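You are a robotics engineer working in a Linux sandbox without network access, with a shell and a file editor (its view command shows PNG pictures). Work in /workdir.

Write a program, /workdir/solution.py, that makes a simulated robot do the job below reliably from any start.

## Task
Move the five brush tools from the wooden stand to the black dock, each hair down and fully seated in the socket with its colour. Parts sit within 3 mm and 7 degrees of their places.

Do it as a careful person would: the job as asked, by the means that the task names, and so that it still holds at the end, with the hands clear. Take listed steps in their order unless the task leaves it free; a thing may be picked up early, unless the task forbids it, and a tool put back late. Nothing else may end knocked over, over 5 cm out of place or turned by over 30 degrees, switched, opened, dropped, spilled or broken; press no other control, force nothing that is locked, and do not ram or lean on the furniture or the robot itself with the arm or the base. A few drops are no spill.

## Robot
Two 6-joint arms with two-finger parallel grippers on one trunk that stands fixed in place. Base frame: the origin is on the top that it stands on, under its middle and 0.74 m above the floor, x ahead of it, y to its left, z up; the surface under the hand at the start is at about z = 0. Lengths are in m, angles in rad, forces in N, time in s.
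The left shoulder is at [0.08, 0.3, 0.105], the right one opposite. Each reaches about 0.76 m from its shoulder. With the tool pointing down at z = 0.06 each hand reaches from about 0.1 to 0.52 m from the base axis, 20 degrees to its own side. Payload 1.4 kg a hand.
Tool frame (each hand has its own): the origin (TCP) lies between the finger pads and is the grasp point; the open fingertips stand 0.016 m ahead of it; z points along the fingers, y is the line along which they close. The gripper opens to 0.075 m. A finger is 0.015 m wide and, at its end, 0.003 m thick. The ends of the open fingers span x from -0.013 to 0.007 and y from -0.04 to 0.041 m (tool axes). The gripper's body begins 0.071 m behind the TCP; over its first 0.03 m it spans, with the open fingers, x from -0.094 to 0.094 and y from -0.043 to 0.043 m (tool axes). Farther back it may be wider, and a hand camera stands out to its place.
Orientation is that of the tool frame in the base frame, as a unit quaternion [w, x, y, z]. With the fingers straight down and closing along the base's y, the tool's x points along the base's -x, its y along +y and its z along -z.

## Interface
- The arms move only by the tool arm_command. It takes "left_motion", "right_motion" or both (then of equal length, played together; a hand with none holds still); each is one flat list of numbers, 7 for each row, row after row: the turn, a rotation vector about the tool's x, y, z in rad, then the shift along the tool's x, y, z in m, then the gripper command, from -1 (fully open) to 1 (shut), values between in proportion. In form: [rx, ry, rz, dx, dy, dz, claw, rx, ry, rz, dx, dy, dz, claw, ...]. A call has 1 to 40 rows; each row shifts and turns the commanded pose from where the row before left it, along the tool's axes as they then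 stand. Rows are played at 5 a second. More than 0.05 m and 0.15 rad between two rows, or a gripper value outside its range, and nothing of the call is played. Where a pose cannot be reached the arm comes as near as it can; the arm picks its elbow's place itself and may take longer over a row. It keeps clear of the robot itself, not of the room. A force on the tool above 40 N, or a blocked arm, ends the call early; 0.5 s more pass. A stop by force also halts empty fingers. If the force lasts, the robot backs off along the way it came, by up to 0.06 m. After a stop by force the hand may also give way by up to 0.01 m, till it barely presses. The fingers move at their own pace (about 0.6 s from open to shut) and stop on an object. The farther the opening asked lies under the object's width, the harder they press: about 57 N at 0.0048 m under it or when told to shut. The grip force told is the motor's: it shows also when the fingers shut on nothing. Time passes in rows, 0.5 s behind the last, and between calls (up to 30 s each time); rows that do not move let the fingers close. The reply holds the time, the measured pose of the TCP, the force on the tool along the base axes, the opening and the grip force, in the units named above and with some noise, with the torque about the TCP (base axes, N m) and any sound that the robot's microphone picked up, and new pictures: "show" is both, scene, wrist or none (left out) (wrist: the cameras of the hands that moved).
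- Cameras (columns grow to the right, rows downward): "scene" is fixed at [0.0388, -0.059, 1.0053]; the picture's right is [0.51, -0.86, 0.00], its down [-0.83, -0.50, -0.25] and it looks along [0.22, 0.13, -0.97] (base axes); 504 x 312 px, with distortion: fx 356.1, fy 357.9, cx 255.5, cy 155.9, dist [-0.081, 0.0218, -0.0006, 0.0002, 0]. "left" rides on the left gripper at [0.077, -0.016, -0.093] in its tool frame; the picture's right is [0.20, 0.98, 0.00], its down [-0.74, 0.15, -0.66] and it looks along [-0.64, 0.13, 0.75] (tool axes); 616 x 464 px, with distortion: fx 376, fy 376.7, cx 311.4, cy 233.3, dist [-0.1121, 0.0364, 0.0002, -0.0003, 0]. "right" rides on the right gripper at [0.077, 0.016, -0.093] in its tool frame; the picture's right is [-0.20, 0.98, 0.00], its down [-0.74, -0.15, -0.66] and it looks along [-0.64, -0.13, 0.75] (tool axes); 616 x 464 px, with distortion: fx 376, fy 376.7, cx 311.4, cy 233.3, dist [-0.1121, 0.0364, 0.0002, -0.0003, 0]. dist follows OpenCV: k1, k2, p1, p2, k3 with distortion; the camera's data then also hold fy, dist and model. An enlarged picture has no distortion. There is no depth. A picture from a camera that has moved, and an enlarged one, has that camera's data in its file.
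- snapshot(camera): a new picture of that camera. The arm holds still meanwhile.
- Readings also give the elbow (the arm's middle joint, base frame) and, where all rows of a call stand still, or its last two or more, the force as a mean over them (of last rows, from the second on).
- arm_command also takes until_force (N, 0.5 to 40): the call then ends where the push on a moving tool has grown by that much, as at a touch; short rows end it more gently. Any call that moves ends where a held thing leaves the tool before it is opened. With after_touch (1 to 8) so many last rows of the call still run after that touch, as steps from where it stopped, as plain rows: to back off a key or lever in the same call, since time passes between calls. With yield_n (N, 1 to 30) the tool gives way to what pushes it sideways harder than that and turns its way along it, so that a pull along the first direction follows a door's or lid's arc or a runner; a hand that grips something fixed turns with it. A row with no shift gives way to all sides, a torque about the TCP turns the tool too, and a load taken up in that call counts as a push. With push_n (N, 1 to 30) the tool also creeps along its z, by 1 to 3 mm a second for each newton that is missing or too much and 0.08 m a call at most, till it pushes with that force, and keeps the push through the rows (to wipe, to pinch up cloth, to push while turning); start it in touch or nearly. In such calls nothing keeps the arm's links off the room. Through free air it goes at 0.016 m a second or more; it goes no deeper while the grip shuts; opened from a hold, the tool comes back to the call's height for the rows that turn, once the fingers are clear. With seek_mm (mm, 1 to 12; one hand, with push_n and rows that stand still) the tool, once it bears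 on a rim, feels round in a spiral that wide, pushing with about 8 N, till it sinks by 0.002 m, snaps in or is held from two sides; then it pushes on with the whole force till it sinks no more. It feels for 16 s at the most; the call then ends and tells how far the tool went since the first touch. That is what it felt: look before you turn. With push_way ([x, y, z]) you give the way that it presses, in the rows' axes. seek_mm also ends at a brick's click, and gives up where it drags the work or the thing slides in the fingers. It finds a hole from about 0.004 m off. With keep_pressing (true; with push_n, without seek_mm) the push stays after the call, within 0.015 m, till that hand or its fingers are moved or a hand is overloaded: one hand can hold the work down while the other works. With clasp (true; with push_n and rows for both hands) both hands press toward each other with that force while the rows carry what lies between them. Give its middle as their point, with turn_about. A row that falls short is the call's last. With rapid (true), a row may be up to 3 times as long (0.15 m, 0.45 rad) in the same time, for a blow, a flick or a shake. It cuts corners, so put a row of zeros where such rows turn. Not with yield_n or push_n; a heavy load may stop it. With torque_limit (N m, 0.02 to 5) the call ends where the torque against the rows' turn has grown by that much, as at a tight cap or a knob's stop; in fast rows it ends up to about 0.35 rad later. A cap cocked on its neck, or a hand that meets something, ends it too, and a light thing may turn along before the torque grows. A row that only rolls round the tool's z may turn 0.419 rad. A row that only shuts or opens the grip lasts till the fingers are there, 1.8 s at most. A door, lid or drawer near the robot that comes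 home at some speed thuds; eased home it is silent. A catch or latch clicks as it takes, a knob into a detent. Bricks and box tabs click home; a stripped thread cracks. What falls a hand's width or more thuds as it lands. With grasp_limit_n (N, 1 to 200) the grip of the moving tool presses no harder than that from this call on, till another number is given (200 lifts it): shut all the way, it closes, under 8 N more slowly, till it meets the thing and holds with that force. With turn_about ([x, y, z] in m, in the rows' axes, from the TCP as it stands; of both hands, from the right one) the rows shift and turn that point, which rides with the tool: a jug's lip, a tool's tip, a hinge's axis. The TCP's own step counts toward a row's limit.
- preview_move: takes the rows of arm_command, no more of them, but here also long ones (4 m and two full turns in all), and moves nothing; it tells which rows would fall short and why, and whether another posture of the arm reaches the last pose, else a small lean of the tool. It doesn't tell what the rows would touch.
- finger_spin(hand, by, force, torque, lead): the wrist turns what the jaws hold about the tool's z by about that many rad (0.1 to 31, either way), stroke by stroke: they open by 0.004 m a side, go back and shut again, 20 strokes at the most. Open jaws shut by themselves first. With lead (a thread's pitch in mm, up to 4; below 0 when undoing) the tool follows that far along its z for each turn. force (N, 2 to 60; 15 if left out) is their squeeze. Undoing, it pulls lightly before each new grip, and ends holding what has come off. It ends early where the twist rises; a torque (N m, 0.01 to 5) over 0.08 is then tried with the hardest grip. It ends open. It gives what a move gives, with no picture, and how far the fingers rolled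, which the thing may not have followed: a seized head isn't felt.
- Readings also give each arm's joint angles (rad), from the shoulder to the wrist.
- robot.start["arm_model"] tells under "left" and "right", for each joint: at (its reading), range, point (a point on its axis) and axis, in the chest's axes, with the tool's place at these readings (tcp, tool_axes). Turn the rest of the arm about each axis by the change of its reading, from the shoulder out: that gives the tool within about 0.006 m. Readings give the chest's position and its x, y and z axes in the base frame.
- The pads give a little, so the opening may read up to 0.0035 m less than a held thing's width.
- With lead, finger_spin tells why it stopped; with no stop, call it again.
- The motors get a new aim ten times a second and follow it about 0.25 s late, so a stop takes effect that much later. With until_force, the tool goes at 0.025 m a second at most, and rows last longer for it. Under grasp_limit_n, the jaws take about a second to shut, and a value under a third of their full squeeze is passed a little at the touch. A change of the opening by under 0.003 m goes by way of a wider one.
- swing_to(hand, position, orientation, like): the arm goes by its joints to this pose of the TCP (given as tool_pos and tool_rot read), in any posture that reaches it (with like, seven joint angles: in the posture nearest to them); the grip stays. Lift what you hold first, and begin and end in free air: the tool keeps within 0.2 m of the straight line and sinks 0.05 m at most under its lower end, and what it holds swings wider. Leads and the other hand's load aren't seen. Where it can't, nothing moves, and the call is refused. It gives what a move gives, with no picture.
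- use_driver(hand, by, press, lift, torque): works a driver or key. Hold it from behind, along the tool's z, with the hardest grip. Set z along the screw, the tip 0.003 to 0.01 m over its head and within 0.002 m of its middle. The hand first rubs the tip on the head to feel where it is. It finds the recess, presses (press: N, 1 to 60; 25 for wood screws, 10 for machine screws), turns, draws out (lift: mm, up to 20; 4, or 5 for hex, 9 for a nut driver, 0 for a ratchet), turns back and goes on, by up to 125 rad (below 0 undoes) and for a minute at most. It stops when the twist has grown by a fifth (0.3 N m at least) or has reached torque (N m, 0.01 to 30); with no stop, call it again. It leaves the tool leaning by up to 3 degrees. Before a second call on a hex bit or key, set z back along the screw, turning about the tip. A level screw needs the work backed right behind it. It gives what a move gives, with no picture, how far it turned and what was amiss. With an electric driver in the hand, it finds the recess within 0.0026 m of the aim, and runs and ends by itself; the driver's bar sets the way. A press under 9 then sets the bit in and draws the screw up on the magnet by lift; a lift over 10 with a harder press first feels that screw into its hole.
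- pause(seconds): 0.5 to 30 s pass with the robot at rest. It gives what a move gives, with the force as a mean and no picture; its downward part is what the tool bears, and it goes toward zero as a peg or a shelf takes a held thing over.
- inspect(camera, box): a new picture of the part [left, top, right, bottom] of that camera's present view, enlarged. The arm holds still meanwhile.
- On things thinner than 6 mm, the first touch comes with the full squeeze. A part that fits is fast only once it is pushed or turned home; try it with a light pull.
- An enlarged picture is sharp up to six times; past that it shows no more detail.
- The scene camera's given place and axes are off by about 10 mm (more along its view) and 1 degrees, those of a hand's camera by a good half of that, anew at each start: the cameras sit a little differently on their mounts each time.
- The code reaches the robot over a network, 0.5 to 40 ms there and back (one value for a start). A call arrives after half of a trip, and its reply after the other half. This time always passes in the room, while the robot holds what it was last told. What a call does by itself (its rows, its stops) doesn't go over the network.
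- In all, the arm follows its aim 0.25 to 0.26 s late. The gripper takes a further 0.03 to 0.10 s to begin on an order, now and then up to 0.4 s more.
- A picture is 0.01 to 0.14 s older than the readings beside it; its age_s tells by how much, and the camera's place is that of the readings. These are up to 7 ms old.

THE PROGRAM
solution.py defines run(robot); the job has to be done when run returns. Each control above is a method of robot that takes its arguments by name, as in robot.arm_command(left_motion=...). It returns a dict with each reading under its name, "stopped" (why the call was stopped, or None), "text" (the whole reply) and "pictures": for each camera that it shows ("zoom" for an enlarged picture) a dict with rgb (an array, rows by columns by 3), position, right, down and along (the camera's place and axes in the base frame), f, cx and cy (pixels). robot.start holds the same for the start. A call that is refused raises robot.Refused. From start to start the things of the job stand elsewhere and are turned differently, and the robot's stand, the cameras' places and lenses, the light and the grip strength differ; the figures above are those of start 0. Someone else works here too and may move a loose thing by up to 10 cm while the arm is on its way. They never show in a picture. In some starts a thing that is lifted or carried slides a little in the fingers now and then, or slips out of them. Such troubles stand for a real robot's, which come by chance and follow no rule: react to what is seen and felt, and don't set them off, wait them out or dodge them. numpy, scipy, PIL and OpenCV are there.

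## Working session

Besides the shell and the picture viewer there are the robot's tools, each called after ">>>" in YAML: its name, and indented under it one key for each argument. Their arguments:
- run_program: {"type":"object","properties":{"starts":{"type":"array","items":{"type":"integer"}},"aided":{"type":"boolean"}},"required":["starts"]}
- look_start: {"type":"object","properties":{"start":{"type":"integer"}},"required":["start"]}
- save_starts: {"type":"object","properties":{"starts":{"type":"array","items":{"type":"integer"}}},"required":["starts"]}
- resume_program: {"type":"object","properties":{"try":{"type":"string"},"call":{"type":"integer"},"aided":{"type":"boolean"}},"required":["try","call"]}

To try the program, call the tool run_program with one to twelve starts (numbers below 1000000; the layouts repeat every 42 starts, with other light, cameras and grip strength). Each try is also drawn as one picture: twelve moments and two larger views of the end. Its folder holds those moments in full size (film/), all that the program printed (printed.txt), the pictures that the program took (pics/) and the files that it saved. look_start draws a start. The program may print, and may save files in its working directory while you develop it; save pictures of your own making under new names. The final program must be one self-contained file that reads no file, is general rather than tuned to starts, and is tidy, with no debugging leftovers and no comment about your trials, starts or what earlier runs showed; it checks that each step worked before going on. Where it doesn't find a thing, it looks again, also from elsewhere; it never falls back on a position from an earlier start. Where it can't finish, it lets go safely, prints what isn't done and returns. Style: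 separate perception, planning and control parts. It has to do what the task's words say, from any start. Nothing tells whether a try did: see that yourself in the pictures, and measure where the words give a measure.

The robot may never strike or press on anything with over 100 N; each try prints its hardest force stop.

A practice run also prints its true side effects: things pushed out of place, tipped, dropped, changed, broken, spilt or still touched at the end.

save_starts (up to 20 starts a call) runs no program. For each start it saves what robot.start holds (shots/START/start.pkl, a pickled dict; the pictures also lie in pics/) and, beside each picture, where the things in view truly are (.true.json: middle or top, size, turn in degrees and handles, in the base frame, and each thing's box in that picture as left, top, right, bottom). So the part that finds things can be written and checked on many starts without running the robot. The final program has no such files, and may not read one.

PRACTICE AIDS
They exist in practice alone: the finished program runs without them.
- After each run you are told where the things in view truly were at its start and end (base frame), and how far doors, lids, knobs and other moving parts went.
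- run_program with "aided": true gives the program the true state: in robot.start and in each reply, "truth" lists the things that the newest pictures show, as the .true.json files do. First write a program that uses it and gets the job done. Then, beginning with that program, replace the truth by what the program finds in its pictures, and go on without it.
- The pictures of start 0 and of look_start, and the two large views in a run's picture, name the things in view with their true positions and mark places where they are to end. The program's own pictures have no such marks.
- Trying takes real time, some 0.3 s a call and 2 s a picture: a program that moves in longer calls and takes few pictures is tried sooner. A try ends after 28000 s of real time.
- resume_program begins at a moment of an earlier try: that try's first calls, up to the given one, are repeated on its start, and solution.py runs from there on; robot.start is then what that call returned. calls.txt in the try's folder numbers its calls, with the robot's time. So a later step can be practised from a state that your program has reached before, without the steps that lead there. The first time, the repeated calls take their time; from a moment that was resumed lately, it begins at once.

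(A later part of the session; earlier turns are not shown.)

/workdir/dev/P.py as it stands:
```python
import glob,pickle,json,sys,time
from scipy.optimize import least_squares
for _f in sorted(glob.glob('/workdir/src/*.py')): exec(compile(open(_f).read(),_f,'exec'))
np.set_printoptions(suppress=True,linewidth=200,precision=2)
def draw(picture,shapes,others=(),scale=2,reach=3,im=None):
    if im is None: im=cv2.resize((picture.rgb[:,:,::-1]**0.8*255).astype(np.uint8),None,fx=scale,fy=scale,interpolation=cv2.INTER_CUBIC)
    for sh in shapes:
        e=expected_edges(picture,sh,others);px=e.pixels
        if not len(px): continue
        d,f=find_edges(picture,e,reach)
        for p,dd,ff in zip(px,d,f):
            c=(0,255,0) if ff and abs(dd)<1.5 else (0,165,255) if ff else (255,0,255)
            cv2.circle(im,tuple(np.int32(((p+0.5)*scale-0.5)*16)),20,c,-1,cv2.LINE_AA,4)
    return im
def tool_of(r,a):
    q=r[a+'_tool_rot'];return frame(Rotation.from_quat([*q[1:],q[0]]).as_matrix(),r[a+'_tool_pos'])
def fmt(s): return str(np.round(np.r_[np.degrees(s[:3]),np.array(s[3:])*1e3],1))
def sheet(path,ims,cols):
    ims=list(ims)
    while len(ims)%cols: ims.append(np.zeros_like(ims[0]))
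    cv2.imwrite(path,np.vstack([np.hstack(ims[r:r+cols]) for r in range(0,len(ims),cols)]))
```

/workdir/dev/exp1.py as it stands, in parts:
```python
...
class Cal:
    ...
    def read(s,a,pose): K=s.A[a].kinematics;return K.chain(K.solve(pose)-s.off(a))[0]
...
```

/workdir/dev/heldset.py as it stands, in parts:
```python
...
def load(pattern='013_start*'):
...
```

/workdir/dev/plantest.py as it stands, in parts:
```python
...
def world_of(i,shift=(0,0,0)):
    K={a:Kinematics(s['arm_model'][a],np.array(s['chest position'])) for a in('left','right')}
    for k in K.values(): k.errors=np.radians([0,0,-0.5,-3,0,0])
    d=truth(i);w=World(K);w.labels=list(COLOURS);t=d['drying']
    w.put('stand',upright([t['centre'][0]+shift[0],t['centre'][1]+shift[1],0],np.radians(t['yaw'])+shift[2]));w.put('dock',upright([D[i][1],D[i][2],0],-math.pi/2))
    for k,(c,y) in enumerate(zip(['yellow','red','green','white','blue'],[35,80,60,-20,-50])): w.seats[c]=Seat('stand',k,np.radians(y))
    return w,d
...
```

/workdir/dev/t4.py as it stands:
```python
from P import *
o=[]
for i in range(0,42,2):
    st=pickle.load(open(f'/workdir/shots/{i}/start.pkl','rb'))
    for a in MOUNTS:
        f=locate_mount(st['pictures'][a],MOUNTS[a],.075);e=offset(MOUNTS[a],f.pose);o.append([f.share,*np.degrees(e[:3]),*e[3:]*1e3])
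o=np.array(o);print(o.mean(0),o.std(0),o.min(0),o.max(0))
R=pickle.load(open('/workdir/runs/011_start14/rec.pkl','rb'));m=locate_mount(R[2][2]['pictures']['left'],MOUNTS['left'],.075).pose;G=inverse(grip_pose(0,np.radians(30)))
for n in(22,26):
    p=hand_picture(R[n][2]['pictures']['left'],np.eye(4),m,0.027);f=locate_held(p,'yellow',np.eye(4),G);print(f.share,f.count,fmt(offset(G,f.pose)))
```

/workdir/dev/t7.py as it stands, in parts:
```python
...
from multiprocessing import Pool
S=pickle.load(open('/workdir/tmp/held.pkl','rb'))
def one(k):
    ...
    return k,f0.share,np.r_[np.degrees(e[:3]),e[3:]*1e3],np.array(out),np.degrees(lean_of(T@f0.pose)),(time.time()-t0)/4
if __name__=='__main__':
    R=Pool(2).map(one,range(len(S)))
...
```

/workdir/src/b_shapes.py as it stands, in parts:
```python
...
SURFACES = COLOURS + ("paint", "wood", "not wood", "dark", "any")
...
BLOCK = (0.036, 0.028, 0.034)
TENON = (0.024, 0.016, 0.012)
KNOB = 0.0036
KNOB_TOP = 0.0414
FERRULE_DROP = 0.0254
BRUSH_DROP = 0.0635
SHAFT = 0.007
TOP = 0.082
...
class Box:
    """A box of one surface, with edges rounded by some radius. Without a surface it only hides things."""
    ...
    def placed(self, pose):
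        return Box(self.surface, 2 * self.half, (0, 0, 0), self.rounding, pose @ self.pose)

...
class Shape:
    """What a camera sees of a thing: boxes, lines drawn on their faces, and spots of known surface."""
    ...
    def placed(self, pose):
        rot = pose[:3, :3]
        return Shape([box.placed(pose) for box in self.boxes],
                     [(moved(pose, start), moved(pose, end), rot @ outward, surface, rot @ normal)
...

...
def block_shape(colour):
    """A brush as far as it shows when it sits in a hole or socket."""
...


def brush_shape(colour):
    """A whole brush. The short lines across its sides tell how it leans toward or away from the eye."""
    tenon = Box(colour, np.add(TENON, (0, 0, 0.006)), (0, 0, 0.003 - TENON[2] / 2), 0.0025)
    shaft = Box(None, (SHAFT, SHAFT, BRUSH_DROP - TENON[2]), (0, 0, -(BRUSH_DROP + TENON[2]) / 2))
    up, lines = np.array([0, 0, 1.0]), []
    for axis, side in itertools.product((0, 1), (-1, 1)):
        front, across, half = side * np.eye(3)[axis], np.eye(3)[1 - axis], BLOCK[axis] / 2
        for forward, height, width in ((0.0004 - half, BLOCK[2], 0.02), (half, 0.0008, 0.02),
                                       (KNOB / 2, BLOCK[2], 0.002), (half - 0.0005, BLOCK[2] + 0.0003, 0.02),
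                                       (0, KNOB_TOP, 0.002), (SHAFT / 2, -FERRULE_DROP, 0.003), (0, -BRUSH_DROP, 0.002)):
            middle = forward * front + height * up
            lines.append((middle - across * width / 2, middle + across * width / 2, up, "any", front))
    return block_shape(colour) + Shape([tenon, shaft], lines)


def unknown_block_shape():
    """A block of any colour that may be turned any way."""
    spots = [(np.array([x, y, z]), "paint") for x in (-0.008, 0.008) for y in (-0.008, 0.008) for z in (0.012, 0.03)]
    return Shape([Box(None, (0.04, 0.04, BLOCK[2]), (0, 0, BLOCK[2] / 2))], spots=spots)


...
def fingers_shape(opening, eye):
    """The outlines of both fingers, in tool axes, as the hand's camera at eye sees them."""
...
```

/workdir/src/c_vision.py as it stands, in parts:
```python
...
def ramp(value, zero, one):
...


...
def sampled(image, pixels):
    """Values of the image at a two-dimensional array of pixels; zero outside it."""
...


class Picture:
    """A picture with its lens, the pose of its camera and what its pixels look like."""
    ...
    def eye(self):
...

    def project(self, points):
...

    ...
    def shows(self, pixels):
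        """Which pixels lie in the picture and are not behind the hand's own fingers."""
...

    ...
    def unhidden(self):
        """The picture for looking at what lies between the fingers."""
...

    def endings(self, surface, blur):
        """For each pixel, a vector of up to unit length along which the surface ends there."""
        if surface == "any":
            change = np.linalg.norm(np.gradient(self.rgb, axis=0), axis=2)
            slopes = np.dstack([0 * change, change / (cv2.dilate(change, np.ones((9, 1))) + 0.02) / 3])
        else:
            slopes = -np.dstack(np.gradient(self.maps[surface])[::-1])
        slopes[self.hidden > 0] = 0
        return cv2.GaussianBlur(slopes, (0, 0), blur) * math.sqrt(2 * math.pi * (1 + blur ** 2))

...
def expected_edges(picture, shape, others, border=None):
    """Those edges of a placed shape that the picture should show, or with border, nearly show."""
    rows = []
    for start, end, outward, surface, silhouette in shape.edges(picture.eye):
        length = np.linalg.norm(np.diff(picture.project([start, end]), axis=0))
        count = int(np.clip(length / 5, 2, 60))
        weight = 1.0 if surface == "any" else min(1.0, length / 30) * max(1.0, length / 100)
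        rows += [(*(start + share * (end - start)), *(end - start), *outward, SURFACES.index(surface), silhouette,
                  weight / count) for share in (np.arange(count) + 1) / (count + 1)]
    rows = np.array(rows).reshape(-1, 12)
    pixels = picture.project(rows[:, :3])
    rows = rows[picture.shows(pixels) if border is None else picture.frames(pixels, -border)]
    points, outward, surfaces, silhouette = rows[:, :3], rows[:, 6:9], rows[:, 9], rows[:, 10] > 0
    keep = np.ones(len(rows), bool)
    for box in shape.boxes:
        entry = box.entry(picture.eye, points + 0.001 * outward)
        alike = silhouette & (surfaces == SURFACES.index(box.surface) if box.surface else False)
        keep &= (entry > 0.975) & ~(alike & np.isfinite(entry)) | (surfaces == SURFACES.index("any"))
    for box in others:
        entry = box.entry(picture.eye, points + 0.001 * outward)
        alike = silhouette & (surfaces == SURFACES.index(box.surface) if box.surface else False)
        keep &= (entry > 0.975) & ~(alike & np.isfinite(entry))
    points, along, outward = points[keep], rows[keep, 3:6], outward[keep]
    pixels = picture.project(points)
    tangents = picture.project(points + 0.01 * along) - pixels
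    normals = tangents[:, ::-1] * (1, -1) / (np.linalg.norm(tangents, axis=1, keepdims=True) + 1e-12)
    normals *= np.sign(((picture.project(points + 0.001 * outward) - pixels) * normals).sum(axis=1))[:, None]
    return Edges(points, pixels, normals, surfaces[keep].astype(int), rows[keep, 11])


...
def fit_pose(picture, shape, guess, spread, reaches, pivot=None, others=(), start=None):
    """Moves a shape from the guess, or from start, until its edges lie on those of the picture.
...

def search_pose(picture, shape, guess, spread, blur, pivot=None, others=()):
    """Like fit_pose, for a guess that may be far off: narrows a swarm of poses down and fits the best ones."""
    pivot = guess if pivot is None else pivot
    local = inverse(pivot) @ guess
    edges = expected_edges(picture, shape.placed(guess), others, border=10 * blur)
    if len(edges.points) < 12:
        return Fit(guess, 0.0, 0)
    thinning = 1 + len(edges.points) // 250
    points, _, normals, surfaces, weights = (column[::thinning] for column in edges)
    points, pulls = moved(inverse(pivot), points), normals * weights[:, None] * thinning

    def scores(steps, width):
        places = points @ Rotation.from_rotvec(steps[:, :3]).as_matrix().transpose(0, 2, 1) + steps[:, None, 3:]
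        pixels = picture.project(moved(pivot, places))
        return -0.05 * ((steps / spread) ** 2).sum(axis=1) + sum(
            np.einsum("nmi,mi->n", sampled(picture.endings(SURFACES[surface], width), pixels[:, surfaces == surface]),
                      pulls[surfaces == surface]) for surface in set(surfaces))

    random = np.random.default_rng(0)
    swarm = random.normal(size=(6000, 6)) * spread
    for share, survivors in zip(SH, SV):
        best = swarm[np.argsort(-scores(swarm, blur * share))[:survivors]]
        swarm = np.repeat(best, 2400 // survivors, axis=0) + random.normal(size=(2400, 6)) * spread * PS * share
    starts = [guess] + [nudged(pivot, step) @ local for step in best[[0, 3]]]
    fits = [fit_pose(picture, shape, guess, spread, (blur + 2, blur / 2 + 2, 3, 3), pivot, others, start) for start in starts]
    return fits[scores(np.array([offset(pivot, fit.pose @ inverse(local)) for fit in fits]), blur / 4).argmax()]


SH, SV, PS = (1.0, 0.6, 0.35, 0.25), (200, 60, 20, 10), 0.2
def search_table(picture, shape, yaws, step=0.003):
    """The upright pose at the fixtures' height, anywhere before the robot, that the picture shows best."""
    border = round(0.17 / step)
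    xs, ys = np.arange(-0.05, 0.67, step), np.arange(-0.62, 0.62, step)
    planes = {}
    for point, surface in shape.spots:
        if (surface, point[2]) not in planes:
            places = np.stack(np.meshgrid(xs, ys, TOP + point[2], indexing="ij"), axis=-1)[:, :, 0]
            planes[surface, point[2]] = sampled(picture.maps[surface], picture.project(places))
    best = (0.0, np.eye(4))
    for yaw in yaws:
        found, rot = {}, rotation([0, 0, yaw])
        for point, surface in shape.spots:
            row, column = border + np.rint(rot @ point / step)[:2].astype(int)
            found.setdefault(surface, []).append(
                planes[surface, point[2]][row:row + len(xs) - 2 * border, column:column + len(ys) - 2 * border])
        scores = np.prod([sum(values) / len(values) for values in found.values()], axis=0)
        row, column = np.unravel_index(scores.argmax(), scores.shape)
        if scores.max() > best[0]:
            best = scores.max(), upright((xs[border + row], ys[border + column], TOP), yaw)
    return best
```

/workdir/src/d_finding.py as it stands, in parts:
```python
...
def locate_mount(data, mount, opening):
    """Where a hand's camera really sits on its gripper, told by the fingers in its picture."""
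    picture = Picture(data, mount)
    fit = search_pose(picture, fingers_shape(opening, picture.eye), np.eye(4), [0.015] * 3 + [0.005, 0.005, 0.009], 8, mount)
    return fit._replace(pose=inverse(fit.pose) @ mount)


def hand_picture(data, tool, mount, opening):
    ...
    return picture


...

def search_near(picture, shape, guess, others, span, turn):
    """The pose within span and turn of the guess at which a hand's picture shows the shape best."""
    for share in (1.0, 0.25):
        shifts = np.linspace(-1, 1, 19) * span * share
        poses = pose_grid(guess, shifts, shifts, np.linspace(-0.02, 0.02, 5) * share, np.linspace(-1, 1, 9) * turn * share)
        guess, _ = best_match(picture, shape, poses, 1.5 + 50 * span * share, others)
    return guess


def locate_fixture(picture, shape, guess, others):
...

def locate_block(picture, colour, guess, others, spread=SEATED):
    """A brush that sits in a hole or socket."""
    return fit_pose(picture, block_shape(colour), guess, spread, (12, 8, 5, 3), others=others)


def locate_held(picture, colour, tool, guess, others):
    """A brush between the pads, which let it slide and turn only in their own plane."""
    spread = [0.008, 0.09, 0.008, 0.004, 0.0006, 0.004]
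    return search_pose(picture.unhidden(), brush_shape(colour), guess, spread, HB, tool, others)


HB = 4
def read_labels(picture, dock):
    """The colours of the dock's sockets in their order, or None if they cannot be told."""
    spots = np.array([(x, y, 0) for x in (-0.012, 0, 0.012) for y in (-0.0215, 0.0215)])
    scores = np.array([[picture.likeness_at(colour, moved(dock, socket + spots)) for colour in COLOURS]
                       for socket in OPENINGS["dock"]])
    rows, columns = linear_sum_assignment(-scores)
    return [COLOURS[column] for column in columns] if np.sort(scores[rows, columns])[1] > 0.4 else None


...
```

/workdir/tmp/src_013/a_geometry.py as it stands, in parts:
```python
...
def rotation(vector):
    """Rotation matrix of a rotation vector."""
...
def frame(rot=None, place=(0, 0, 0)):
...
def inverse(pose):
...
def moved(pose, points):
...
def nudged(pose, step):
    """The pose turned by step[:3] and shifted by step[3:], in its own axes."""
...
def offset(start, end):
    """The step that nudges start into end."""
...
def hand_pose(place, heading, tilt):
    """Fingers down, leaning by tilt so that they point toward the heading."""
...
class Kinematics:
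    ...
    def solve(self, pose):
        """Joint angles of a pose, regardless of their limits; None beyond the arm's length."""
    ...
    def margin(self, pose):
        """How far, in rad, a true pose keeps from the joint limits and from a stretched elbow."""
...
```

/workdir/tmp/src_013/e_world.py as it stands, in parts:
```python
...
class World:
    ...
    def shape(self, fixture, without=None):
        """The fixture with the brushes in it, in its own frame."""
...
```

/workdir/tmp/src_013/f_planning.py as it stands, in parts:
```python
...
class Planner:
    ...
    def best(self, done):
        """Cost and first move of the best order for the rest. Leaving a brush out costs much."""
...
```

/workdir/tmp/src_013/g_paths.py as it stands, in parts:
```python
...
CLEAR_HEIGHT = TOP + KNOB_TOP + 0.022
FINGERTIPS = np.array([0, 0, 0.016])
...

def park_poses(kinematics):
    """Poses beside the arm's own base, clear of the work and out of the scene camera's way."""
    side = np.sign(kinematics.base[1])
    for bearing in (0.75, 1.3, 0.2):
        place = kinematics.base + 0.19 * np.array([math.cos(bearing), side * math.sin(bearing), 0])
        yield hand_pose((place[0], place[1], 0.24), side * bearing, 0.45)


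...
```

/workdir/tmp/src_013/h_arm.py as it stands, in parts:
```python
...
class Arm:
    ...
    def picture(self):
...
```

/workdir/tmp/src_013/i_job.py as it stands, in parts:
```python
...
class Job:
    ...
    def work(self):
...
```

```bash
cd /workdir/dev; cat > t9.py <<'E'
import P
from P import *
from multiprocessing import Pool
S=pickle.load(open('/workdir/tmp/held.pkl','rb'))
SLIP=(52,53,55,56,57,58,63,64)
def endings(self,surface,blur):
    key=(surface,blur);c=self.__dict__.setdefault('_c',{})
    if key in c: return c[key]
    if surface=="any":
        im=cv2.GaussianBlur(self.rgb**O['gam'],(0,0),sigmaX=O['sx'],sigmaY=0.3)
        change=np.linalg.norm(np.gradient(im,axis=0),axis=2)
        v=(change/(cv2.dilate(change,np.ones((O['dil'],1)))+O['floor']))**O['pw']
        slopes=np.dstack([0*change,v/3*O['g']])
    else: slopes=-np.dstack(np.gradient(self.maps[surface])[::-1])
    c[key]=cv2.GaussianBlur(slopes,(0,0),blur)*math.sqrt(2*math.pi*(1+blur**2));return c[key]
def shape_of(c):
    sh=brush_shape(c);up=np.array([0,0,1.])
    if O['tenon']:
      for axis,side in itertools.product((0,1),(-1,1)):
        front,across=side*np.eye(3)[axis],np.eye(3)[1-axis];m=front*(TENON[axis]/2-.0007)-up*.0117
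        sh.lines.append((m-across*.005,m+across*.005,up,'any',front))
    return sh
def search(picture,shape,guess,spread,others):
    edges=expected_edges(picture,shape.placed(guess),others,border=40);spread=np.array(spread)
    points,_,normals,surfaces,weights=edges;pulls=normals*weights[:,None]
    def scores(steps,width):
        places=points@Rotation.from_rotvec(steps[:,:3]).as_matrix().transpose(0,2,1)+steps[:,None,3:]
        pixels=picture.project(places)
        return -O['pr']*((steps/spread)**2).sum(axis=1)+sum(np.einsum("nmi,mi->n",sampled(endings(picture,SURFACES[s],width),pixels[:,surfaces==s]),pulls[surfaces==s]) for s in set(surfaces))
    rng=np.random.default_rng(0);swarm=rng.normal(size=(6000,6))*spread
    for share,sv in zip(O['sh'],O['sv']):
        sc=scores(swarm,O['b']*share);best=swarm[np.argsort(-sc)[:sv]]
        swarm=np.vstack([best,np.repeat(best,1800//sv,axis=0)+rng.normal(size=(1800//sv*sv,6))*spread*O['ps']*share])
    return nudged(np.eye(4),best[0])@guess,sc.max()
def one(a):
    global O
    k,O=a
    s=S[k];rng=np.random.default_rng(k);p=Picture(s['data'],s['mount']);G=s['G'];T=s['tool']
    b=T@G;low=b[2,3]<0.13;others=[Box(None,(.06,.06,.012),(b[0,3],b[1,3],TOP-.006)).placed(inverse(T))] if low else []
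    sp=[0.008,0.09,0.008,0.004,0.0006,0.004];sh=shape_of(s['c'])
    f0,s0=search(p,sh,G,sp,others);out=[]
    d=lambda a,b:[abs(np.degrees(offset(np.eye(4),a@inverse(b))[1])),1e3*np.linalg.norm((moved(T@a,[0,0,-.012])-moved(T@b,[0,0,-.012]))[:2])]
    for _ in range(2):
        g=nudged(np.eye(4),np.r_[0,rng.uniform(-.13,.13),0,rng.uniform(-.003,.003),0,rng.uniform(-.005,.005)])@f0
        out.append(d(search(p,sh,g,sp,others)[0],f0))
    return k,low,d(f0,G),out,s0
base=dict(gam=1,sx=.3,dil=9,floor=.02,pw=1,g=1,tenon=0,pr=.05,b=4,sh=(1,.6,.35,.25,.2),sv=(200,60,20,10,5),ps=.2)
if __name__=='__main__':
  pool=Pool(2)
  for ch in eval(sys.argv[1]):
    o={**base,**ch};R=pool.map(one,[(k,o) for k in range(len(S))]);print(ch)
    for low in(0,1):
        a=np.array([r[2] for r in R if r[1]==low and r[0] not in SLIP]);b=np.array([x for r in R if r[1]==low for x in r[3]]);q=lambda v:np.percentile(v,[50,90,100])
        print('  low' if low else '  high','vsG deg',q(a[:,0]),'mm',q(a[:,1]),'| pert deg',q(b[:,0]),'mm',q(b[:,1]),flush=True)
E
time OMP_NUM_THREADS=1 python3 t9.py "[{},dict(tenon=1),dict(tenon=1,sx=2,floor=.01),dict(tenon=1,sx=2,floor=.01,pw=2,g=1.5),dict(tenon=1,sx=2,floor=.015,gam=.5),dict(tenon=1,sx=2,floor=.03,dil=15,g=1.5)]"
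```

```text
{}
  high vsG deg [0.57 1.29 1.91] mm [0.96 1.6  1.89] | pert deg [0.08 0.26 0.45] mm [0.15 0.49 1.04]
  low vsG deg [1.08 1.87 5.93] mm [1.21 2.22 2.67] | pert deg [0.2  0.83 1.41] mm [0.18 0.47 0.76]
{'tenon': 1}
  high vsG deg [0.55 1.3  1.84] mm [0.89 1.64 2.03] | pert deg [0.1  0.33 0.42] mm [0.17 0.47 0.75]
  low vsG deg [0.95 1.49 3.37] mm [1.04 1.54 2.29] | pert deg [0.11 0.99 2.78] mm [0.18 0.46 0.97]
{'tenon': 1, 'sx': 2, 'floor': 0.01}
  high vsG deg [0.55 1.38 1.83] mm [1.02 1.67 2.06] | pert deg [0.09 0.27 1.46] mm [0.2  0.46 0.85]
  low vsG deg [0.9  1.63 3.37] mm [0.99 1.74 2.29] | pert deg [0.19 0.87 2.17] mm [0.16 0.41 0.83]
{'tenon': 1, 'sx': 2, 'floor': 0.01, 'pw': 2, 'g': 1.5}
  high vsG deg [0.52 1.3  1.83] mm [0.89 1.64 2.02] | pert deg [0.06 0.18 1.68] mm [0.15 0.3  0.61]
  low vsG deg [0.93 1.53 3.37] mm [0.98 1.66 2.29] | pert deg [ 0.14  1.02 19.  ] mm [0.19 0.6  4.41]
{'tenon': 1, 'sx': 2, 'floor': 0.015, 'gam': 0.5}
  high vsG deg [0.62 1.4  2.03] mm [0.97 1.58 2.39] | pert deg [0.09 0.24 1.34] mm [0.18 0.48 0.65]
  low vsG deg [0.92 1.86 3.23] mm [0.98 1.67 2.31] | pert deg [0.18 1.09 1.86] mm [0.19 0.43 0.61]
{'tenon': 1, 'sx': 2, 'floor': 0.03, 'dil': 15, 'g': 1.5}
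  high vsG deg [0.57 1.32 1.87] mm [0.88 1.65 2.36] | pert deg [0.09 0.25 0.99] mm [0.16 0.35 0.74]
  low vsG deg [0.8  1.54 3.37] mm [0.92 1.75 2.39] | pert deg [0.15 1.08 3.39] mm [0.2  0.6  2.34]
real	2m40.581s
user	4m35.468s
sys	0m20.845s
```

```bash
cd /workdir/dev; cat > t10.py <<'E'
import t9
from t9 import *
def two(k):
    t9.O={**base,**dict(tenon=1,sx=1,floor=.025,dil=11,g=1.5)}
    s=S[k];p=Picture(s['data'],s['mount']);G=s['G'];T=s['tool']
    b=T@G;low=b[2,3]<0.13;others=[Box(None,(.06,.06,.012),(b[0,3],b[1,3],TOP-.006)).placed(inverse(T))] if low else []
    f0,s0=search(p,shape_of(s['c']),G,[0.008,0.09,0.008,0.004,0.0006,0.004],others)
    e=moved(inverse(G),p.eye);ax=int(abs(e[1])>abs(e[0]));f=np.eye(3)[ax]*np.sign(e[ax]);l=np.cross([0,0,1],f)
    d=moved(inverse(G)@f0,[0,0,-.012])-[0,0,-.012]
    return k,low,np.degrees(offset(np.eye(4),f0@inverse(G))[1]),d@f*1e3,d@l*1e3,d[2]*1e3,s0,COLOURS.index(s['c']),int(s['run'][9:])
R=np.array(Pool(2).map(two,range(len(S))));ok=~np.isin(R[:,0],SLIP)
for low in(0,1): m=ok&(R[:,1]==low);print(low,R[m,2:7].mean(0),R[m,2:7].std(0),R[m,6].min())
for c in range(5): m=ok&(R[:,7]==c);print(COLOURS[c],R[m,2:7].mean(0),R[m,2:7].std(0))
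for c in set(R[:,8]): m=ok&(R[:,8]==c);print(c,R[m,2:7].mean(0),R[m,2:7].std(0))
print(R[~ok])
E
OMP_NUM_THREADS=1 python3 t10.py
```

```text
0 [ 0.54 -0.4   0.08 -0.45 12.85] [0.56 0.73 0.67 0.65 1.42] 9.785652444322102
1 [ 0.79 -0.29  0.09 -0.31 10.27] [0.93 0.88 0.66 0.63 1.41] 7.3392140354336295
red [ 0.79 -0.55 -0.06 -0.47 11.78] [0.26 0.84 0.75 0.09 1.73]
yellow [ 0.68 -0.17 -0.12 -0.56 13.05] [1.11 0.97 0.96 0.52 1.55]
green [ 0.58 -0.43  0.35 -0.29 11.67] [0.63 0.7  0.35 0.76 1.94]
blue [ 0.71 -0.2  -0.02 -0.29 12.65] [0.57 0.88 0.66 0.66 1.47]
white [ 0.59 -0.38  0.17 -0.34 10.47] [0.75 0.64 0.42 0.75 1.48]
0.0 [ 0.41 -0.33 -0.1  -0.51 11.07] [0.44 0.92 0.46 0.27 2.16]
2.0 [ 0.4  -0.18 -0.23 -0.2  11.85] [0.85 0.67 0.5  0.71 1.32]
3.0 [ 0.88 -0.26 -0.32 -0.11 12.17] [0.87 0.81 0.8  0.83 1.83]
5.0 [ 0.93 -0.57  0.8  -0.44 12.46] [0.5  0.68 0.32 0.44 2.02]
6.0 [-0.03 -0.04  0.34 -0.61 11.2 ] [0.74 0.7  0.53 0.86 2.02]
7.0 [ 1.05 -0.66  0.42 -0.72 11.05] [0.51 0.82 0.24 0.34 1.65]
[[52.    0.   -1.57 -2.86  0.72 -3.52 10.95  3.    5.  ]
 [53.    1.   -1.68 -1.65  0.47 -2.46  9.92  3.    5.  ]
 [55.    0.   -1.5  -1.24 -0.56 -2.17 13.82  1.    6.  ]
 [56.    1.   -0.84 -1.09 -0.77 -2.24 12.17  1.    6.  ]
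 [57.    0.   -0.33 -2.19 -1.13 -4.39 11.95  0.    6.  ]
 [58.    1.   -1.69 -2.16 -1.14 -4.22  9.89  0.    6.  ]
 [63.    0.   -5.23 -4.44  0.62 -5.88 12.48  3.    6.  ]
 [64.    1.   -4.85 -4.31  0.39 -5.9   8.55  3.    6.  ]]
```

```bash
cd /workdir; python3 - <<'E'
p='src/c_vision.py';s=open(p).read()
old=s[s.index('def search_pose'):s.index('def search_table')]
s=s.replace(old,'''def search_pose(picture, shape, guess, spread, blur, pivot, others=()):
    """Narrows a swarm of poses around the guess down to that at which the shape's edges show best."""
    edges = expected_edges(picture, shape.placed(guess), others, border=10 * blur)
    thinning = 1 + len(edges.points) // 250
    points, _, normals, surfaces, weights = (column[::thinning] for column in edges)
    points, pulls = moved(inverse(pivot), points), normals * weights[:, None] * thinning
    random = np.random.default_rng(0)
    swarm = random.normal(size=(6000, 6))
    for share, survivors in ((1.0, 200), (0.6, 60), (0.35, 20), (0.25, 10), (0.2, 5)):
        steps = swarm * spread
        places = points @ Rotation.from_rotvec(steps[:, :3]).as_matrix().transpose(0, 2, 1) + steps[:, None, 3:]
        pixels = picture.project(moved(pivot, places))
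        scores = -0.05 * (swarm ** 2).sum(axis=1)
        for surface in set(surfaces):
            own = surfaces == surface
            scores += np.einsum("nmi,mi->n", sampled(picture.endings(SURFACES[surface], blur * share), pixels[:, own]),
                                pulls[own])
        best = swarm[np.argsort(-scores)[:survivors]]
        swarm = np.vstack([best, np.repeat(best, 1800 // survivors, axis=0) + random.normal(size=(1800, 6)) * 0.2 * share])
    return nudged(pivot, best[0] * spread) @ inverse(pivot) @ guess


''')
s=s.replace('''            change = np.linalg.norm(np.gradient(self.rgb, axis=0), axis=2)
            slopes = np.dstack([0 * change, change / (cv2.dilate(change, np.ones((9, 1))) + 0.02) / 3])''','''            change = np.linalg.norm(np.gradient(cv2.blur(self.rgb, (3, 1)), axis=0), axis=2)
            slopes = np.dstack([0 * change, change / (cv2.dilate(change, np.ones((11, 1))) + 0.025) / 2])''')
s=s.replace('''        """For each pixel, a vector of up to unit length along which the surface ends there."""''','''        """For each pixel, a vector of about unit length at most along which the surface ends there.

        Any surface ends wherever the colour changes from one row to the next.
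        """''')
old=s[s.index('    keep = np.ones(len(rows), bool)'):s.index('    points, along, outward = points[keep]')]
s=s.replace(old,'''    keep = np.ones(len(rows), bool)
    for box in shape.boxes + list(others):
        entry = box.entry(picture.eye, points + 0.001 * outward)
        alike = silhouette & (surfaces == SURFACES.index(box.surface) if box.surface else False)
        keep &= (entry > 0.975) & ~(alike & np.isfinite(entry))
''')
open(p,'w').write(s)

p='src/b_shapes.py';s=open(p).read()
old=s[s.index('def brush_shape'):s.index('def unknown_block_shape')]
s=s.replace(old,'''def brush_shape(colour):
    """A whole brush. The short lines across its sides tell how it leans toward or away from the eye."""
    tenon = Box(colour, np.add(TENON, (0, 0, 0.006)), (0, 0, 0.003 - TENON[2] / 2), 0.0025)
    shaft = Box(None, (SHAFT, SHAFT, BRUSH_DROP - TENON[2]), (0, 0, -(BRUSH_DROP + TENON[2]) / 2))
    up, lines = np.array([0, 0, 1.0]), []
    for axis, side in itertools.product((0, 1), (-1, 1)):
        front, across, half = side * np.eye(3)[axis], np.eye(3)[1 - axis], BLOCK[axis] / 2
        for forward, height, width in (
                (0, KNOB_TOP, 0.002), (KNOB / 2, BLOCK[2], 0.002), (0.0004 - half, BLOCK[2], 0.02),
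                (half - 0.0005, BLOCK[2] + 0.0003, 0.02), (half, 0.0008, 0.02),
                (TENON[axis] / 2 - 0.0007, 0.0003 - TENON[2], 0.01), (SHAFT / 2, -FERRULE_DROP, 0.003)):
            middle = forward * front + height * up
            lines.append((middle - across * width / 2, middle + across * width / 2, up, "any", front))
        tip = -BRUSH_DROP * up
        lines.append((tip - across * 0.001, tip + across * 0.001, up, "any", front))
    return block_shape(colour) + Shape([tenon, shaft], lines)


''')
open(p,'w').write(s)
E
python3 - <<'E'
import sys;sys.path.insert(0,'/workdir/dev')
from P import *
S=pickle.load(open('/workdir/tmp/held.pkl','rb'))
for k in (0,22,45,61):
    s=S[k];p=Picture(s['data'],s['mount']);sh=brush_shape(s['c']).placed(s['G']);print(moved(inverse(s['G']),p.eye))
    e=expected_edges(p,sh,[]);q=moved(inverse(s['G']),e.points[e.surfaces==SURFACES.index('any')]);print(sorted(set(np.round(q[:,2]*1e3,1).tolist())),len(q))
E
```

```text
[0.1  0.01 0.08]
[-25.4, -11.7, 0.8, 34.0, 34.3, 41.4] 60
[-0.11 -0.02  0.08]
[-25.4, -11.7, 0.8, 34.0, 34.3, 41.4] 60
[-0.02 -0.11  0.09]
[-25.4, -11.7, 0.8, 34.0, 34.3, 41.4] 59
[-0.1   0.01  0.08]
[-25.4, -11.7, 0.8, 34.0, 34.3, 41.4] 61
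```

```bash
cd /workdir; python3 - <<'E'
p='src/b_shapes.py';s=open(p).read()
old=s[s.index('def brush_shape'):s.index('def unknown_block_shape')]
s=s.replace(old,'''def head_shape(colour):
    """A brush's block with the tenon under it."""
    return block_shape(colour) + Shape([Box(colour, np.add(TENON, (0, 0, 0.006)), (0, 0, 0.003 - TENON[2] / 2), 0.0025)])


def brush_shape(colour):
    shaft = Box(None, (SHAFT, SHAFT, BRUSH_DROP - TENON[2]), (0, 0, -(BRUSH_DROP + TENON[2]) / 2))
    return head_shape(colour) + Shape([shaft])


def held_shape(colour, eye):
    """A brush with the lines across it, from knob to hair, that tell how it leans toward or away from the eye."""
    axis = int(abs(eye[1]) > abs(eye[0]))
    front, across, up = np.sign(eye[axis]) * np.eye(3)[axis], np.eye(3)[1 - axis], np.eye(3)[2]
    half, lines = BLOCK[axis] / 2, []
    for forward, height, width in (
            (0, KNOB_TOP, 0.002), (KNOB / 2, BLOCK[2], 0.002), (0.0004 - half, BLOCK[2], 0.02),
            (half - 0.0005, BLOCK[2] + 0.0003, 0.02), (half, 0.0008, 0.02),
            (TENON[axis] / 2 - 0.0007, 0.0003 - TENON[2], 0.01), (SHAFT / 2, -FERRULE_DROP, 0.003), (0, -BRUSH_DROP, 0.002)):
        middle = forward * front + height * up
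        lines.append((middle - across * width / 2, middle + across * width / 2, up, "any", front))
    return head_shape(colour) + Shape(lines=lines)


''')
open(p,'w').write(s)
p='src/d_finding.py';s=open(p).read()
old=s[s.index('def locate_held'):s.index('def read_labels')]
s=s.replace(old,'''def locate_held(picture, colour, tool, guess, others):
    """The pose of a brush between the pads, which let it slide and turn only in their own plane."""
    shape = held_shape(colour, moved(inverse(guess), picture.eye))
    return search_pose(picture.unhidden(), shape, guess, [0.008, 0.09, 0.008, 0.004, 0.0006, 0.004], 4, tool, others)


''')
old=s[s.index('    picture = Picture(data, mount)'):s.index('    return fit._replace(pose=inverse')]
s=s.replace(old,'''    picture = Picture(data, mount)
    fingers, spread = fingers_shape(opening, picture.eye), [0.015] * 3 + [0.005, 0.005, 0.009]
    start = search_pose(picture, fingers, np.eye(4), spread, 10, mount)
    fit = fit_pose(picture, fingers, np.eye(4), spread, (6, 4, 3, 3), mount, start=start)
''')
old=s[s.index('def search_near'):s.index('def locate_block')]
s=s.replace(old,'''def locate_fixture(picture, shape, guess, others, doubt=0.02):
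    """A fixture that lies within about doubt of the guess."""
    points = expected_edges(picture, shape.placed(guess), others, border=50).points
    if len(points) == 0:
        return Fit(guess, 0.0, 0)
    pivot, spread = frame(place=points.mean(axis=0)), [0.04, 0.04, 0.05, doubt, doubt, 0.008]
    fit = fit_pose(picture, shape, guess, spread, (14, 10, 7, 5, 3, 3), pivot, others)
    for _ in range(2):
        if fit.share < 0.8:
            guess = search_pose(picture, shape, guess, spread, 14, pivot, others)
            fit = max(fit, fit_pose(picture, shape, guess, spread, (10, 7, 5, 3, 3), pivot, others), key=lambda fit: fit.share)
    return fit


''')
open(p,'w').write(s)
E
cat > dev/t7.py <<'E'
from P import *
from multiprocessing import Pool
S=pickle.load(open('/workdir/tmp/held.pkl','rb'));SLIP=(52,53,55,56,57,58,63,64)
def one(k):
    s=S[k];rng=np.random.default_rng(k);p=Picture(s['data'],s['mount']);G=s['G'];T=s['tool']
    b=T@G;low=b[2,3]<0.13;others=[Box(None,(.06,.06,.012),(b[0,3],b[1,3],TOP-.006)).placed(inverse(T))] if low else []
    t0=time.time();f0=locate_held(p,s['c'],np.eye(4),G,others);out=[]
    d=lambda a,b:[abs(np.degrees(offset(np.eye(4),a@inverse(b))[1])),1e3*np.linalg.norm((moved(T@a,[0,0,-.012])-moved(T@b,[0,0,-.012]))[:2])]
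    for _ in range(2):
        g=nudged(np.eye(4),np.r_[0,rng.uniform(-.17,.17),0,rng.uniform(-.004,.004),0,rng.uniform(-.007,.007)])@f0
        out.append(d(locate_held(p,s['c'],np.eye(4),g,others),f0))
    return k,low,d(f0,G),out,(time.time()-t0)/3
if __name__=='__main__':
    R=Pool(2).map(one,range(len(S)))
    for low in(0,1):
        a=np.array([r[2] for r in R if r[1]==low and r[0] not in SLIP]);b=np.array([x for r in R if r[1]==low for x in r[3]]);q=lambda v:np.percentile(v,[50,90,100])
        print('  low' if low else '  high','vsG deg',q(a[:,0]),'mm',q(a[:,1]),'| pert deg',q(b[:,0]),'mm',q(b[:,1]),R[0][4])
E
cd dev; OMP_NUM_THREADS=1 python3 t7.py; sed -i '$d' t4.py; sed -i '$d' t4.py; sed -i '$d' t4.py; time python3 t4.py
```

```text
  high vsG deg [0.5  1.16 1.86] mm [0.86 1.52 2.16] | pert deg [0.1  0.26 0.86] mm [0.15 0.32 0.82] 0.38622673352559406
  low vsG deg [0.83 1.42 3.11] mm [0.95 1.7  2.46] | pert deg [0.17 0.94 7.42] mm [0.17 0.58 3.04] 0.38622673352559406
[ 0.95  0.08  0.04  0.02  0.33 -0.23 -0.66] [0.03 0.23 0.23 0.41 3.08 3.05 6.23] [  0.85  -0.39  -0.51  -0.86  -6.72  -7.28 -13.21] [ 1.    0.49  0.55  0.9   5.87  6.23 17.76]
real	0m17.304s
user	0m15.499s
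sys	0m1.679s
```

```bash
cd /workdir; python3 - <<'E'
p='src/g_paths.py';s=open(p).read()
old=s[s.index('def park_poses'):]
s=s.replace(old,'''def park_pose(kinematics):
    """A pose beside the arm's own base, clear of the work."""
    bearing = 0.75 * np.sign(kinematics.base[1])
    x, y = kinematics.base[:2] + 0.19 * np.array([math.cos(bearing), math.sin(bearing)])
    return hand_pose((x, y, 0.25), bearing, 0.45)


def viewpoints(kinematics, mount, points, distance, tip):
    """Tool poses from which the hand's camera sees the points well: the best, then the best from other sides."""
    middle, options = points.mean(axis=0), []
    sight = moved(mount, distance * np.array([0, -0.26, 0.966]))
    for tilt, lean, roll in itertools.product(np.arange(0.1, 1.2, 0.1), np.arange(-0.9, 1, 0.15), np.arange(-2.4, 2.5, 0.3)):
        rot = hand_pose((0, 0, 0), kinematics.bearing(middle), tilt)[:3, :3] @ rotation([lean, 0, 0]) @ rotation([0, 0, roll])
        pose = frame(rot, middle - rot @ sight)
        lowest = moved(pose, [tip, mount[:3, 3]])
        if lowest[:, 2].min() < CLEAR_HEIGHT + 0.02 or not 0.1 < pose[0, 3] < middle[0] or kinematics.margin(pose) < 0.13:
            continue
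        seen = moved(inverse(pose @ mount), points)
        across, down = (seen[:, :2] / seen[:, 2:]).T
        rays = lowest[1] - points
        steepness = ramp(rays[:, 2] / np.linalg.norm(rays, axis=1), 0.0, 0.85)
        options.append((np.mean(ramp(abs(across), 0.85, 0.65) * ramp(down, -0.62, -0.48) * ramp(down, 0.5, -0.05) * steepness), pose))
    chosen = []
    for _, pose in sorted(options, key=lambda option: -option[0]):
        if all(gap(pose, other)[1] > 0.7 for other in chosen):
            chosen.append(pose)
            yield pose


def half_table(kinematics):
    """Points all over the part of the table that lies before an arm, at the fixtures' height."""
    side = np.sign(kinematics.base[1])
    return np.array([(x, side * y, TOP) for x in np.linspace(0.12, 0.46, 8) for y in np.linspace(-0.08, 0.42, 11)])


def fixture_points(fixture, pose):
    length, width = STAND if fixture == "stand" else DOCK
    return moved(pose, [(x * length, y * width, 0.015) for x in np.linspace(-0.5, 0.5, 5) for y in (-0.5, 0, 0.5)])
''')
open(p,'w').write(s)
E
cat > dev/vp.py <<'E'
from plantest import *
def show(K,side,pts,dist,n=2):
    t0=time.time();pic=hand_picture(s['pictures'][side],np.eye(4),MOUNTS[side],0.075);o=[]
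    for p in itertools.islice(viewpoints(K,MOUNTS[side],pts,dist,FINGERTIPS),n):
        pic.pose=p@MOUNTS[side];r=pic.eye-pts.mean(0);o.append('%.2f/%2.0f/z%.2f/q6 %4.1f'%(pic.shows(pic.project(pts)).mean(),np.degrees(np.arccos(r[2]/np.linalg.norm(r))),p[2,3],K.solve(p)[5]))
    return ' '.join(o)
w,d=world_of(0)
for dist in(0.36,0.4,0.44): print(dist,show(w.kinematics['left'],'left',half_table(w.kinematics['left']),dist,4))
for i in range(0,42,3):
    w,d=world_of(i);t0=time.time()
    print(i,'stand',show(w.kinematics['left'],'left',fixture_points('stand',w.pose('stand')),0.28),'| dock',show(w.kinematics['right'],'right',fixture_points('dock',w.pose('dock')),0.29),'%.1f'%(time.time()-t0))
E
cd dev; python3 vp.py
```

```text
0.36 
0.4 
0.44 
0 stand 0.93/42/z0.23/q6 -1.8 0.73/32/z0.24/q6  1.8 | dock 0.87/42/z0.24/q6 -1.9 1.00/55/z0.22/q6  0.7 0.4
3 stand 0.87/26/z0.23/q6  1.6 0.87/20/z0.24/q6 -1.7 | dock 1.00/58/z0.21/q6  0.4 0.80/42/z0.24/q6 -1.9 0.4
6 stand 0.93/46/z0.22/q6 -1.8 0.87/36/z0.23/q6  1.7 | dock 0.73/33/z0.24/q6 -1.9 0.67/24/z0.24/q6  1.8 0.4
9 stand 0.87/20/z0.25/q6 -1.9 0.87/18/z0.24/q6  1.8 | dock 0.80/32/z0.25/q6  1.8 1.00/60/z0.21/q6  0.1 0.4
12 stand 0.87/20/z0.24/q6 -1.7 0.87/18/z0.24/q6  1.9 | dock 1.00/58/z0.21/q6  0.4 0.80/42/z0.24/q6 -1.9 0.4
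15 stand  | dock 1.00/28/z0.25/q6 -1.9 1.00/53/z0.22/q6  0.3 0.3
18 stand 0.80/26/z0.24/q6 -1.7 0.73/24/z0.23/q6  1.5 | dock 0.80/32/z0.25/q6  1.8 1.00/60/z0.21/q6  0.1 0.3
21 stand 0.80/33/z0.23/q6  1.8 0.87/46/z0.22/q6 -1.8 | dock 1.00/58/z0.21/q6  0.4 0.80/42/z0.24/q6 -1.9 0.4
24 stand 0.80/20/z0.25/q6 -1.8 0.73/24/z0.23/q6  1.6 | dock 0.73/28/z0.25/q6 -1.9 0.67/24/z0.24/q6  1.7 0.4
27 stand 0.93/20/z0.24/q6 -1.7 0.87/34/z0.24/q6 -1.8 | dock 1.00/58/z0.21/q6  0.4 0.80/42/z0.24/q6 -1.9 0.4
30 stand 0.87/18/z0.24/q6  1.7 0.87/20/z0.25/q6 -1.8 | dock 0.73/33/z0.24/q6 -1.8 0.73/24/z0.24/q6  1.8 0.4
33 stand 0.87/20/z0.25/q6 -1.8 0.87/24/z0.23/q6  1.6 | dock 1.00/58/z0.21/q6  0.4 0.80/32/z0.25/q6  1.8 0.4
36 stand 0.87/20/z0.25/q6 -1.8 0.87/43/z0.23/q6  0.7 | dock  0.4
39 stand 0.93/26/z0.24/q6 -1.4 0.93/31/z0.23/q6  0.8 | dock 0.73/19/z0.25/q6  1.9 0.67/28/z0.25/q6 -1.9 0.3
```

```bash
cd /workdir; python3 - <<'E'
p='src/g_paths.py';s=open(p).read()
old=s[s.index('def viewpoints'):s.index('def half_table')]
s=s.replace(old,'''def viewpoints(kinematics, mount, points, distance, tip):
    """Tool poses from which the hand's camera sees the points well: the best, then the best from other sides."""
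    middle, options = points.mean(axis=0), []
    trials = np.random.default_rng(0).uniform((0.1, -0.9, -2.4, 0.85, -0.45, -0.45), (1.2, 0.9, 2.4, 1.2, 0.45, 0), (12000, 6))
    for tilt, lean, roll, farther, across, down in trials:
        rot = hand_pose((0, 0, 0), kinematics.bearing(middle), tilt)[:3, :3] @ rotation([lean, 0, 0]) @ rotation([0, 0, roll])
        sight = np.array([across, down, 1]) * distance * farther / math.hypot(across, down, 1)
        pose = frame(rot, middle - rot @ moved(mount, sight))
        ends = moved(pose, [tip, mount[:3, 3]])
        if ends[:, 2].min() < CLEAR_HEIGHT + 0.02 or not 0.1 < pose[0, 3] < middle[0] + 0.02 or kinematics.margin(pose) < 0.13:
            continue
        seen = moved(inverse(pose @ mount), points)
        across, down = (seen[:, :2] / seen[:, 2:]).T
        framed = ramp(abs(across), 0.85, 0.65) * ramp(down, -0.62, -0.48) * ramp(down, 0.5, -0.05)
        steep = ramp((ends[1, 2] - points[:, 2]) / np.linalg.norm(seen, axis=1), 0.0, 0.85)
        options.append((np.mean(framed * steep) / farther ** 0.3, pose))
    chosen = []
    for _, pose in sorted(options, key=lambda option: -option[0]):
        if all(gap(pose, other)[1] > 0.7 for other in chosen):
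            chosen.append(pose)
            yield pose


''')
open(p,'w').write(s)
E
cd dev; python3 vp.py
```

```text
0.36 0.58/18/z0.29/q6  1.8 0.57/32/z0.30/q6 -1.6 0.66/43/z0.25/q6  1.4 0.58/56/z0.23/q6  1.2
0.4 0.64/18/z0.32/q6  1.8 0.55/17/z0.31/q6 -1.6 0.52/34/z0.28/q6  1.4 0.57/47/z0.27/q6 -1.4
0.44 
0 stand 0.87/20/z0.28/q6  1.9 0.87/23/z0.29/q6 -1.8 | dock 0.73/31/z0.23/q6 -1.4 0.87/37/z0.22/q6  1.1 1.9
3 stand 0.93/17/z0.27/q6  1.4 0.73/14/z0.25/q6 -1.7 | dock 0.87/31/z0.27/q6 -1.9 0.80/27/z0.26/q6  1.3 2.0
6 stand 0.80/37/z0.20/q6  1.0 0.80/26/z0.23/q6 -1.9 | dock 1.00/16/z0.31/q6  1.9 0.93/12/z0.31/q6 -1.9 2.0
9 stand 0.87/17/z0.27/q6  1.3 0.73/16/z0.23/q6 -1.6 | dock 0.80/13/z0.25/q6  1.9 1.00/31/z0.27/q6 -1.9 2.0
12 stand 0.73/14/z0.25/q6 -1.7 0.87/17/z0.27/q6  1.4 | dock 0.80/19/z0.28/q6  1.7 0.67/18/z0.26/q6 -1.9 2.0
15 stand 0.73/40/z0.21/q6  1.4 0.60/21/z0.23/q6 -1.9 | dock 0.73/31/z0.23/q6 -1.4 1.00/16/z0.31/q6  1.8 1.6
18 stand 0.93/26/z0.28/q6 -1.9 0.87/21/z0.30/q6  1.7 | dock 0.80/13/z0.25/q6  1.9 1.00/31/z0.27/q6 -1.9 2.0
21 stand 0.87/26/z0.23/q6 -1.9 0.87/20/z0.28/q6  1.8 | dock 0.80/19/z0.28/q6  1.7 0.67/18/z0.26/q6 -1.9 2.0
24 stand 0.93/26/z0.28/q6 -1.9 0.87/21/z0.30/q6  1.7 | dock 1.00/16/z0.31/q6  1.8 0.93/12/z0.31/q6 -1.9 1.9
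27 stand 0.87/14/z0.21/q6 -1.8 0.93/23/z0.28/q6  1.2 | dock 0.80/19/z0.28/q6  1.7 0.67/18/z0.26/q6 -1.9 2.1
30 stand 0.93/12/z0.26/q6  1.5 0.87/23/z0.29/q6 -1.9 | dock 1.00/16/z0.31/q6  1.8 0.93/12/z0.31/q6 -1.9 2.0
33 stand 0.87/21/z0.30/q6  1.8 0.93/32/z0.26/q6  1.9 | dock 0.93/31/z0.27/q6 -1.9 0.87/13/z0.25/q6  1.9 2.3
36 stand 0.87/25/z0.22/q6 -1.3 0.87/32/z0.26/q6  1.8 | dock 0.73/14/z0.24/q6 -1.8 0.80/18/z0.24/q6  1.9 2.1
39 stand 0.80/20/z0.22/q6 -1.6 0.80/13/z0.22/q6  1.1 | dock 1.00/16/z0.31/q6  1.8 0.93/12/z0.31/q6 -1.9 2.0
```

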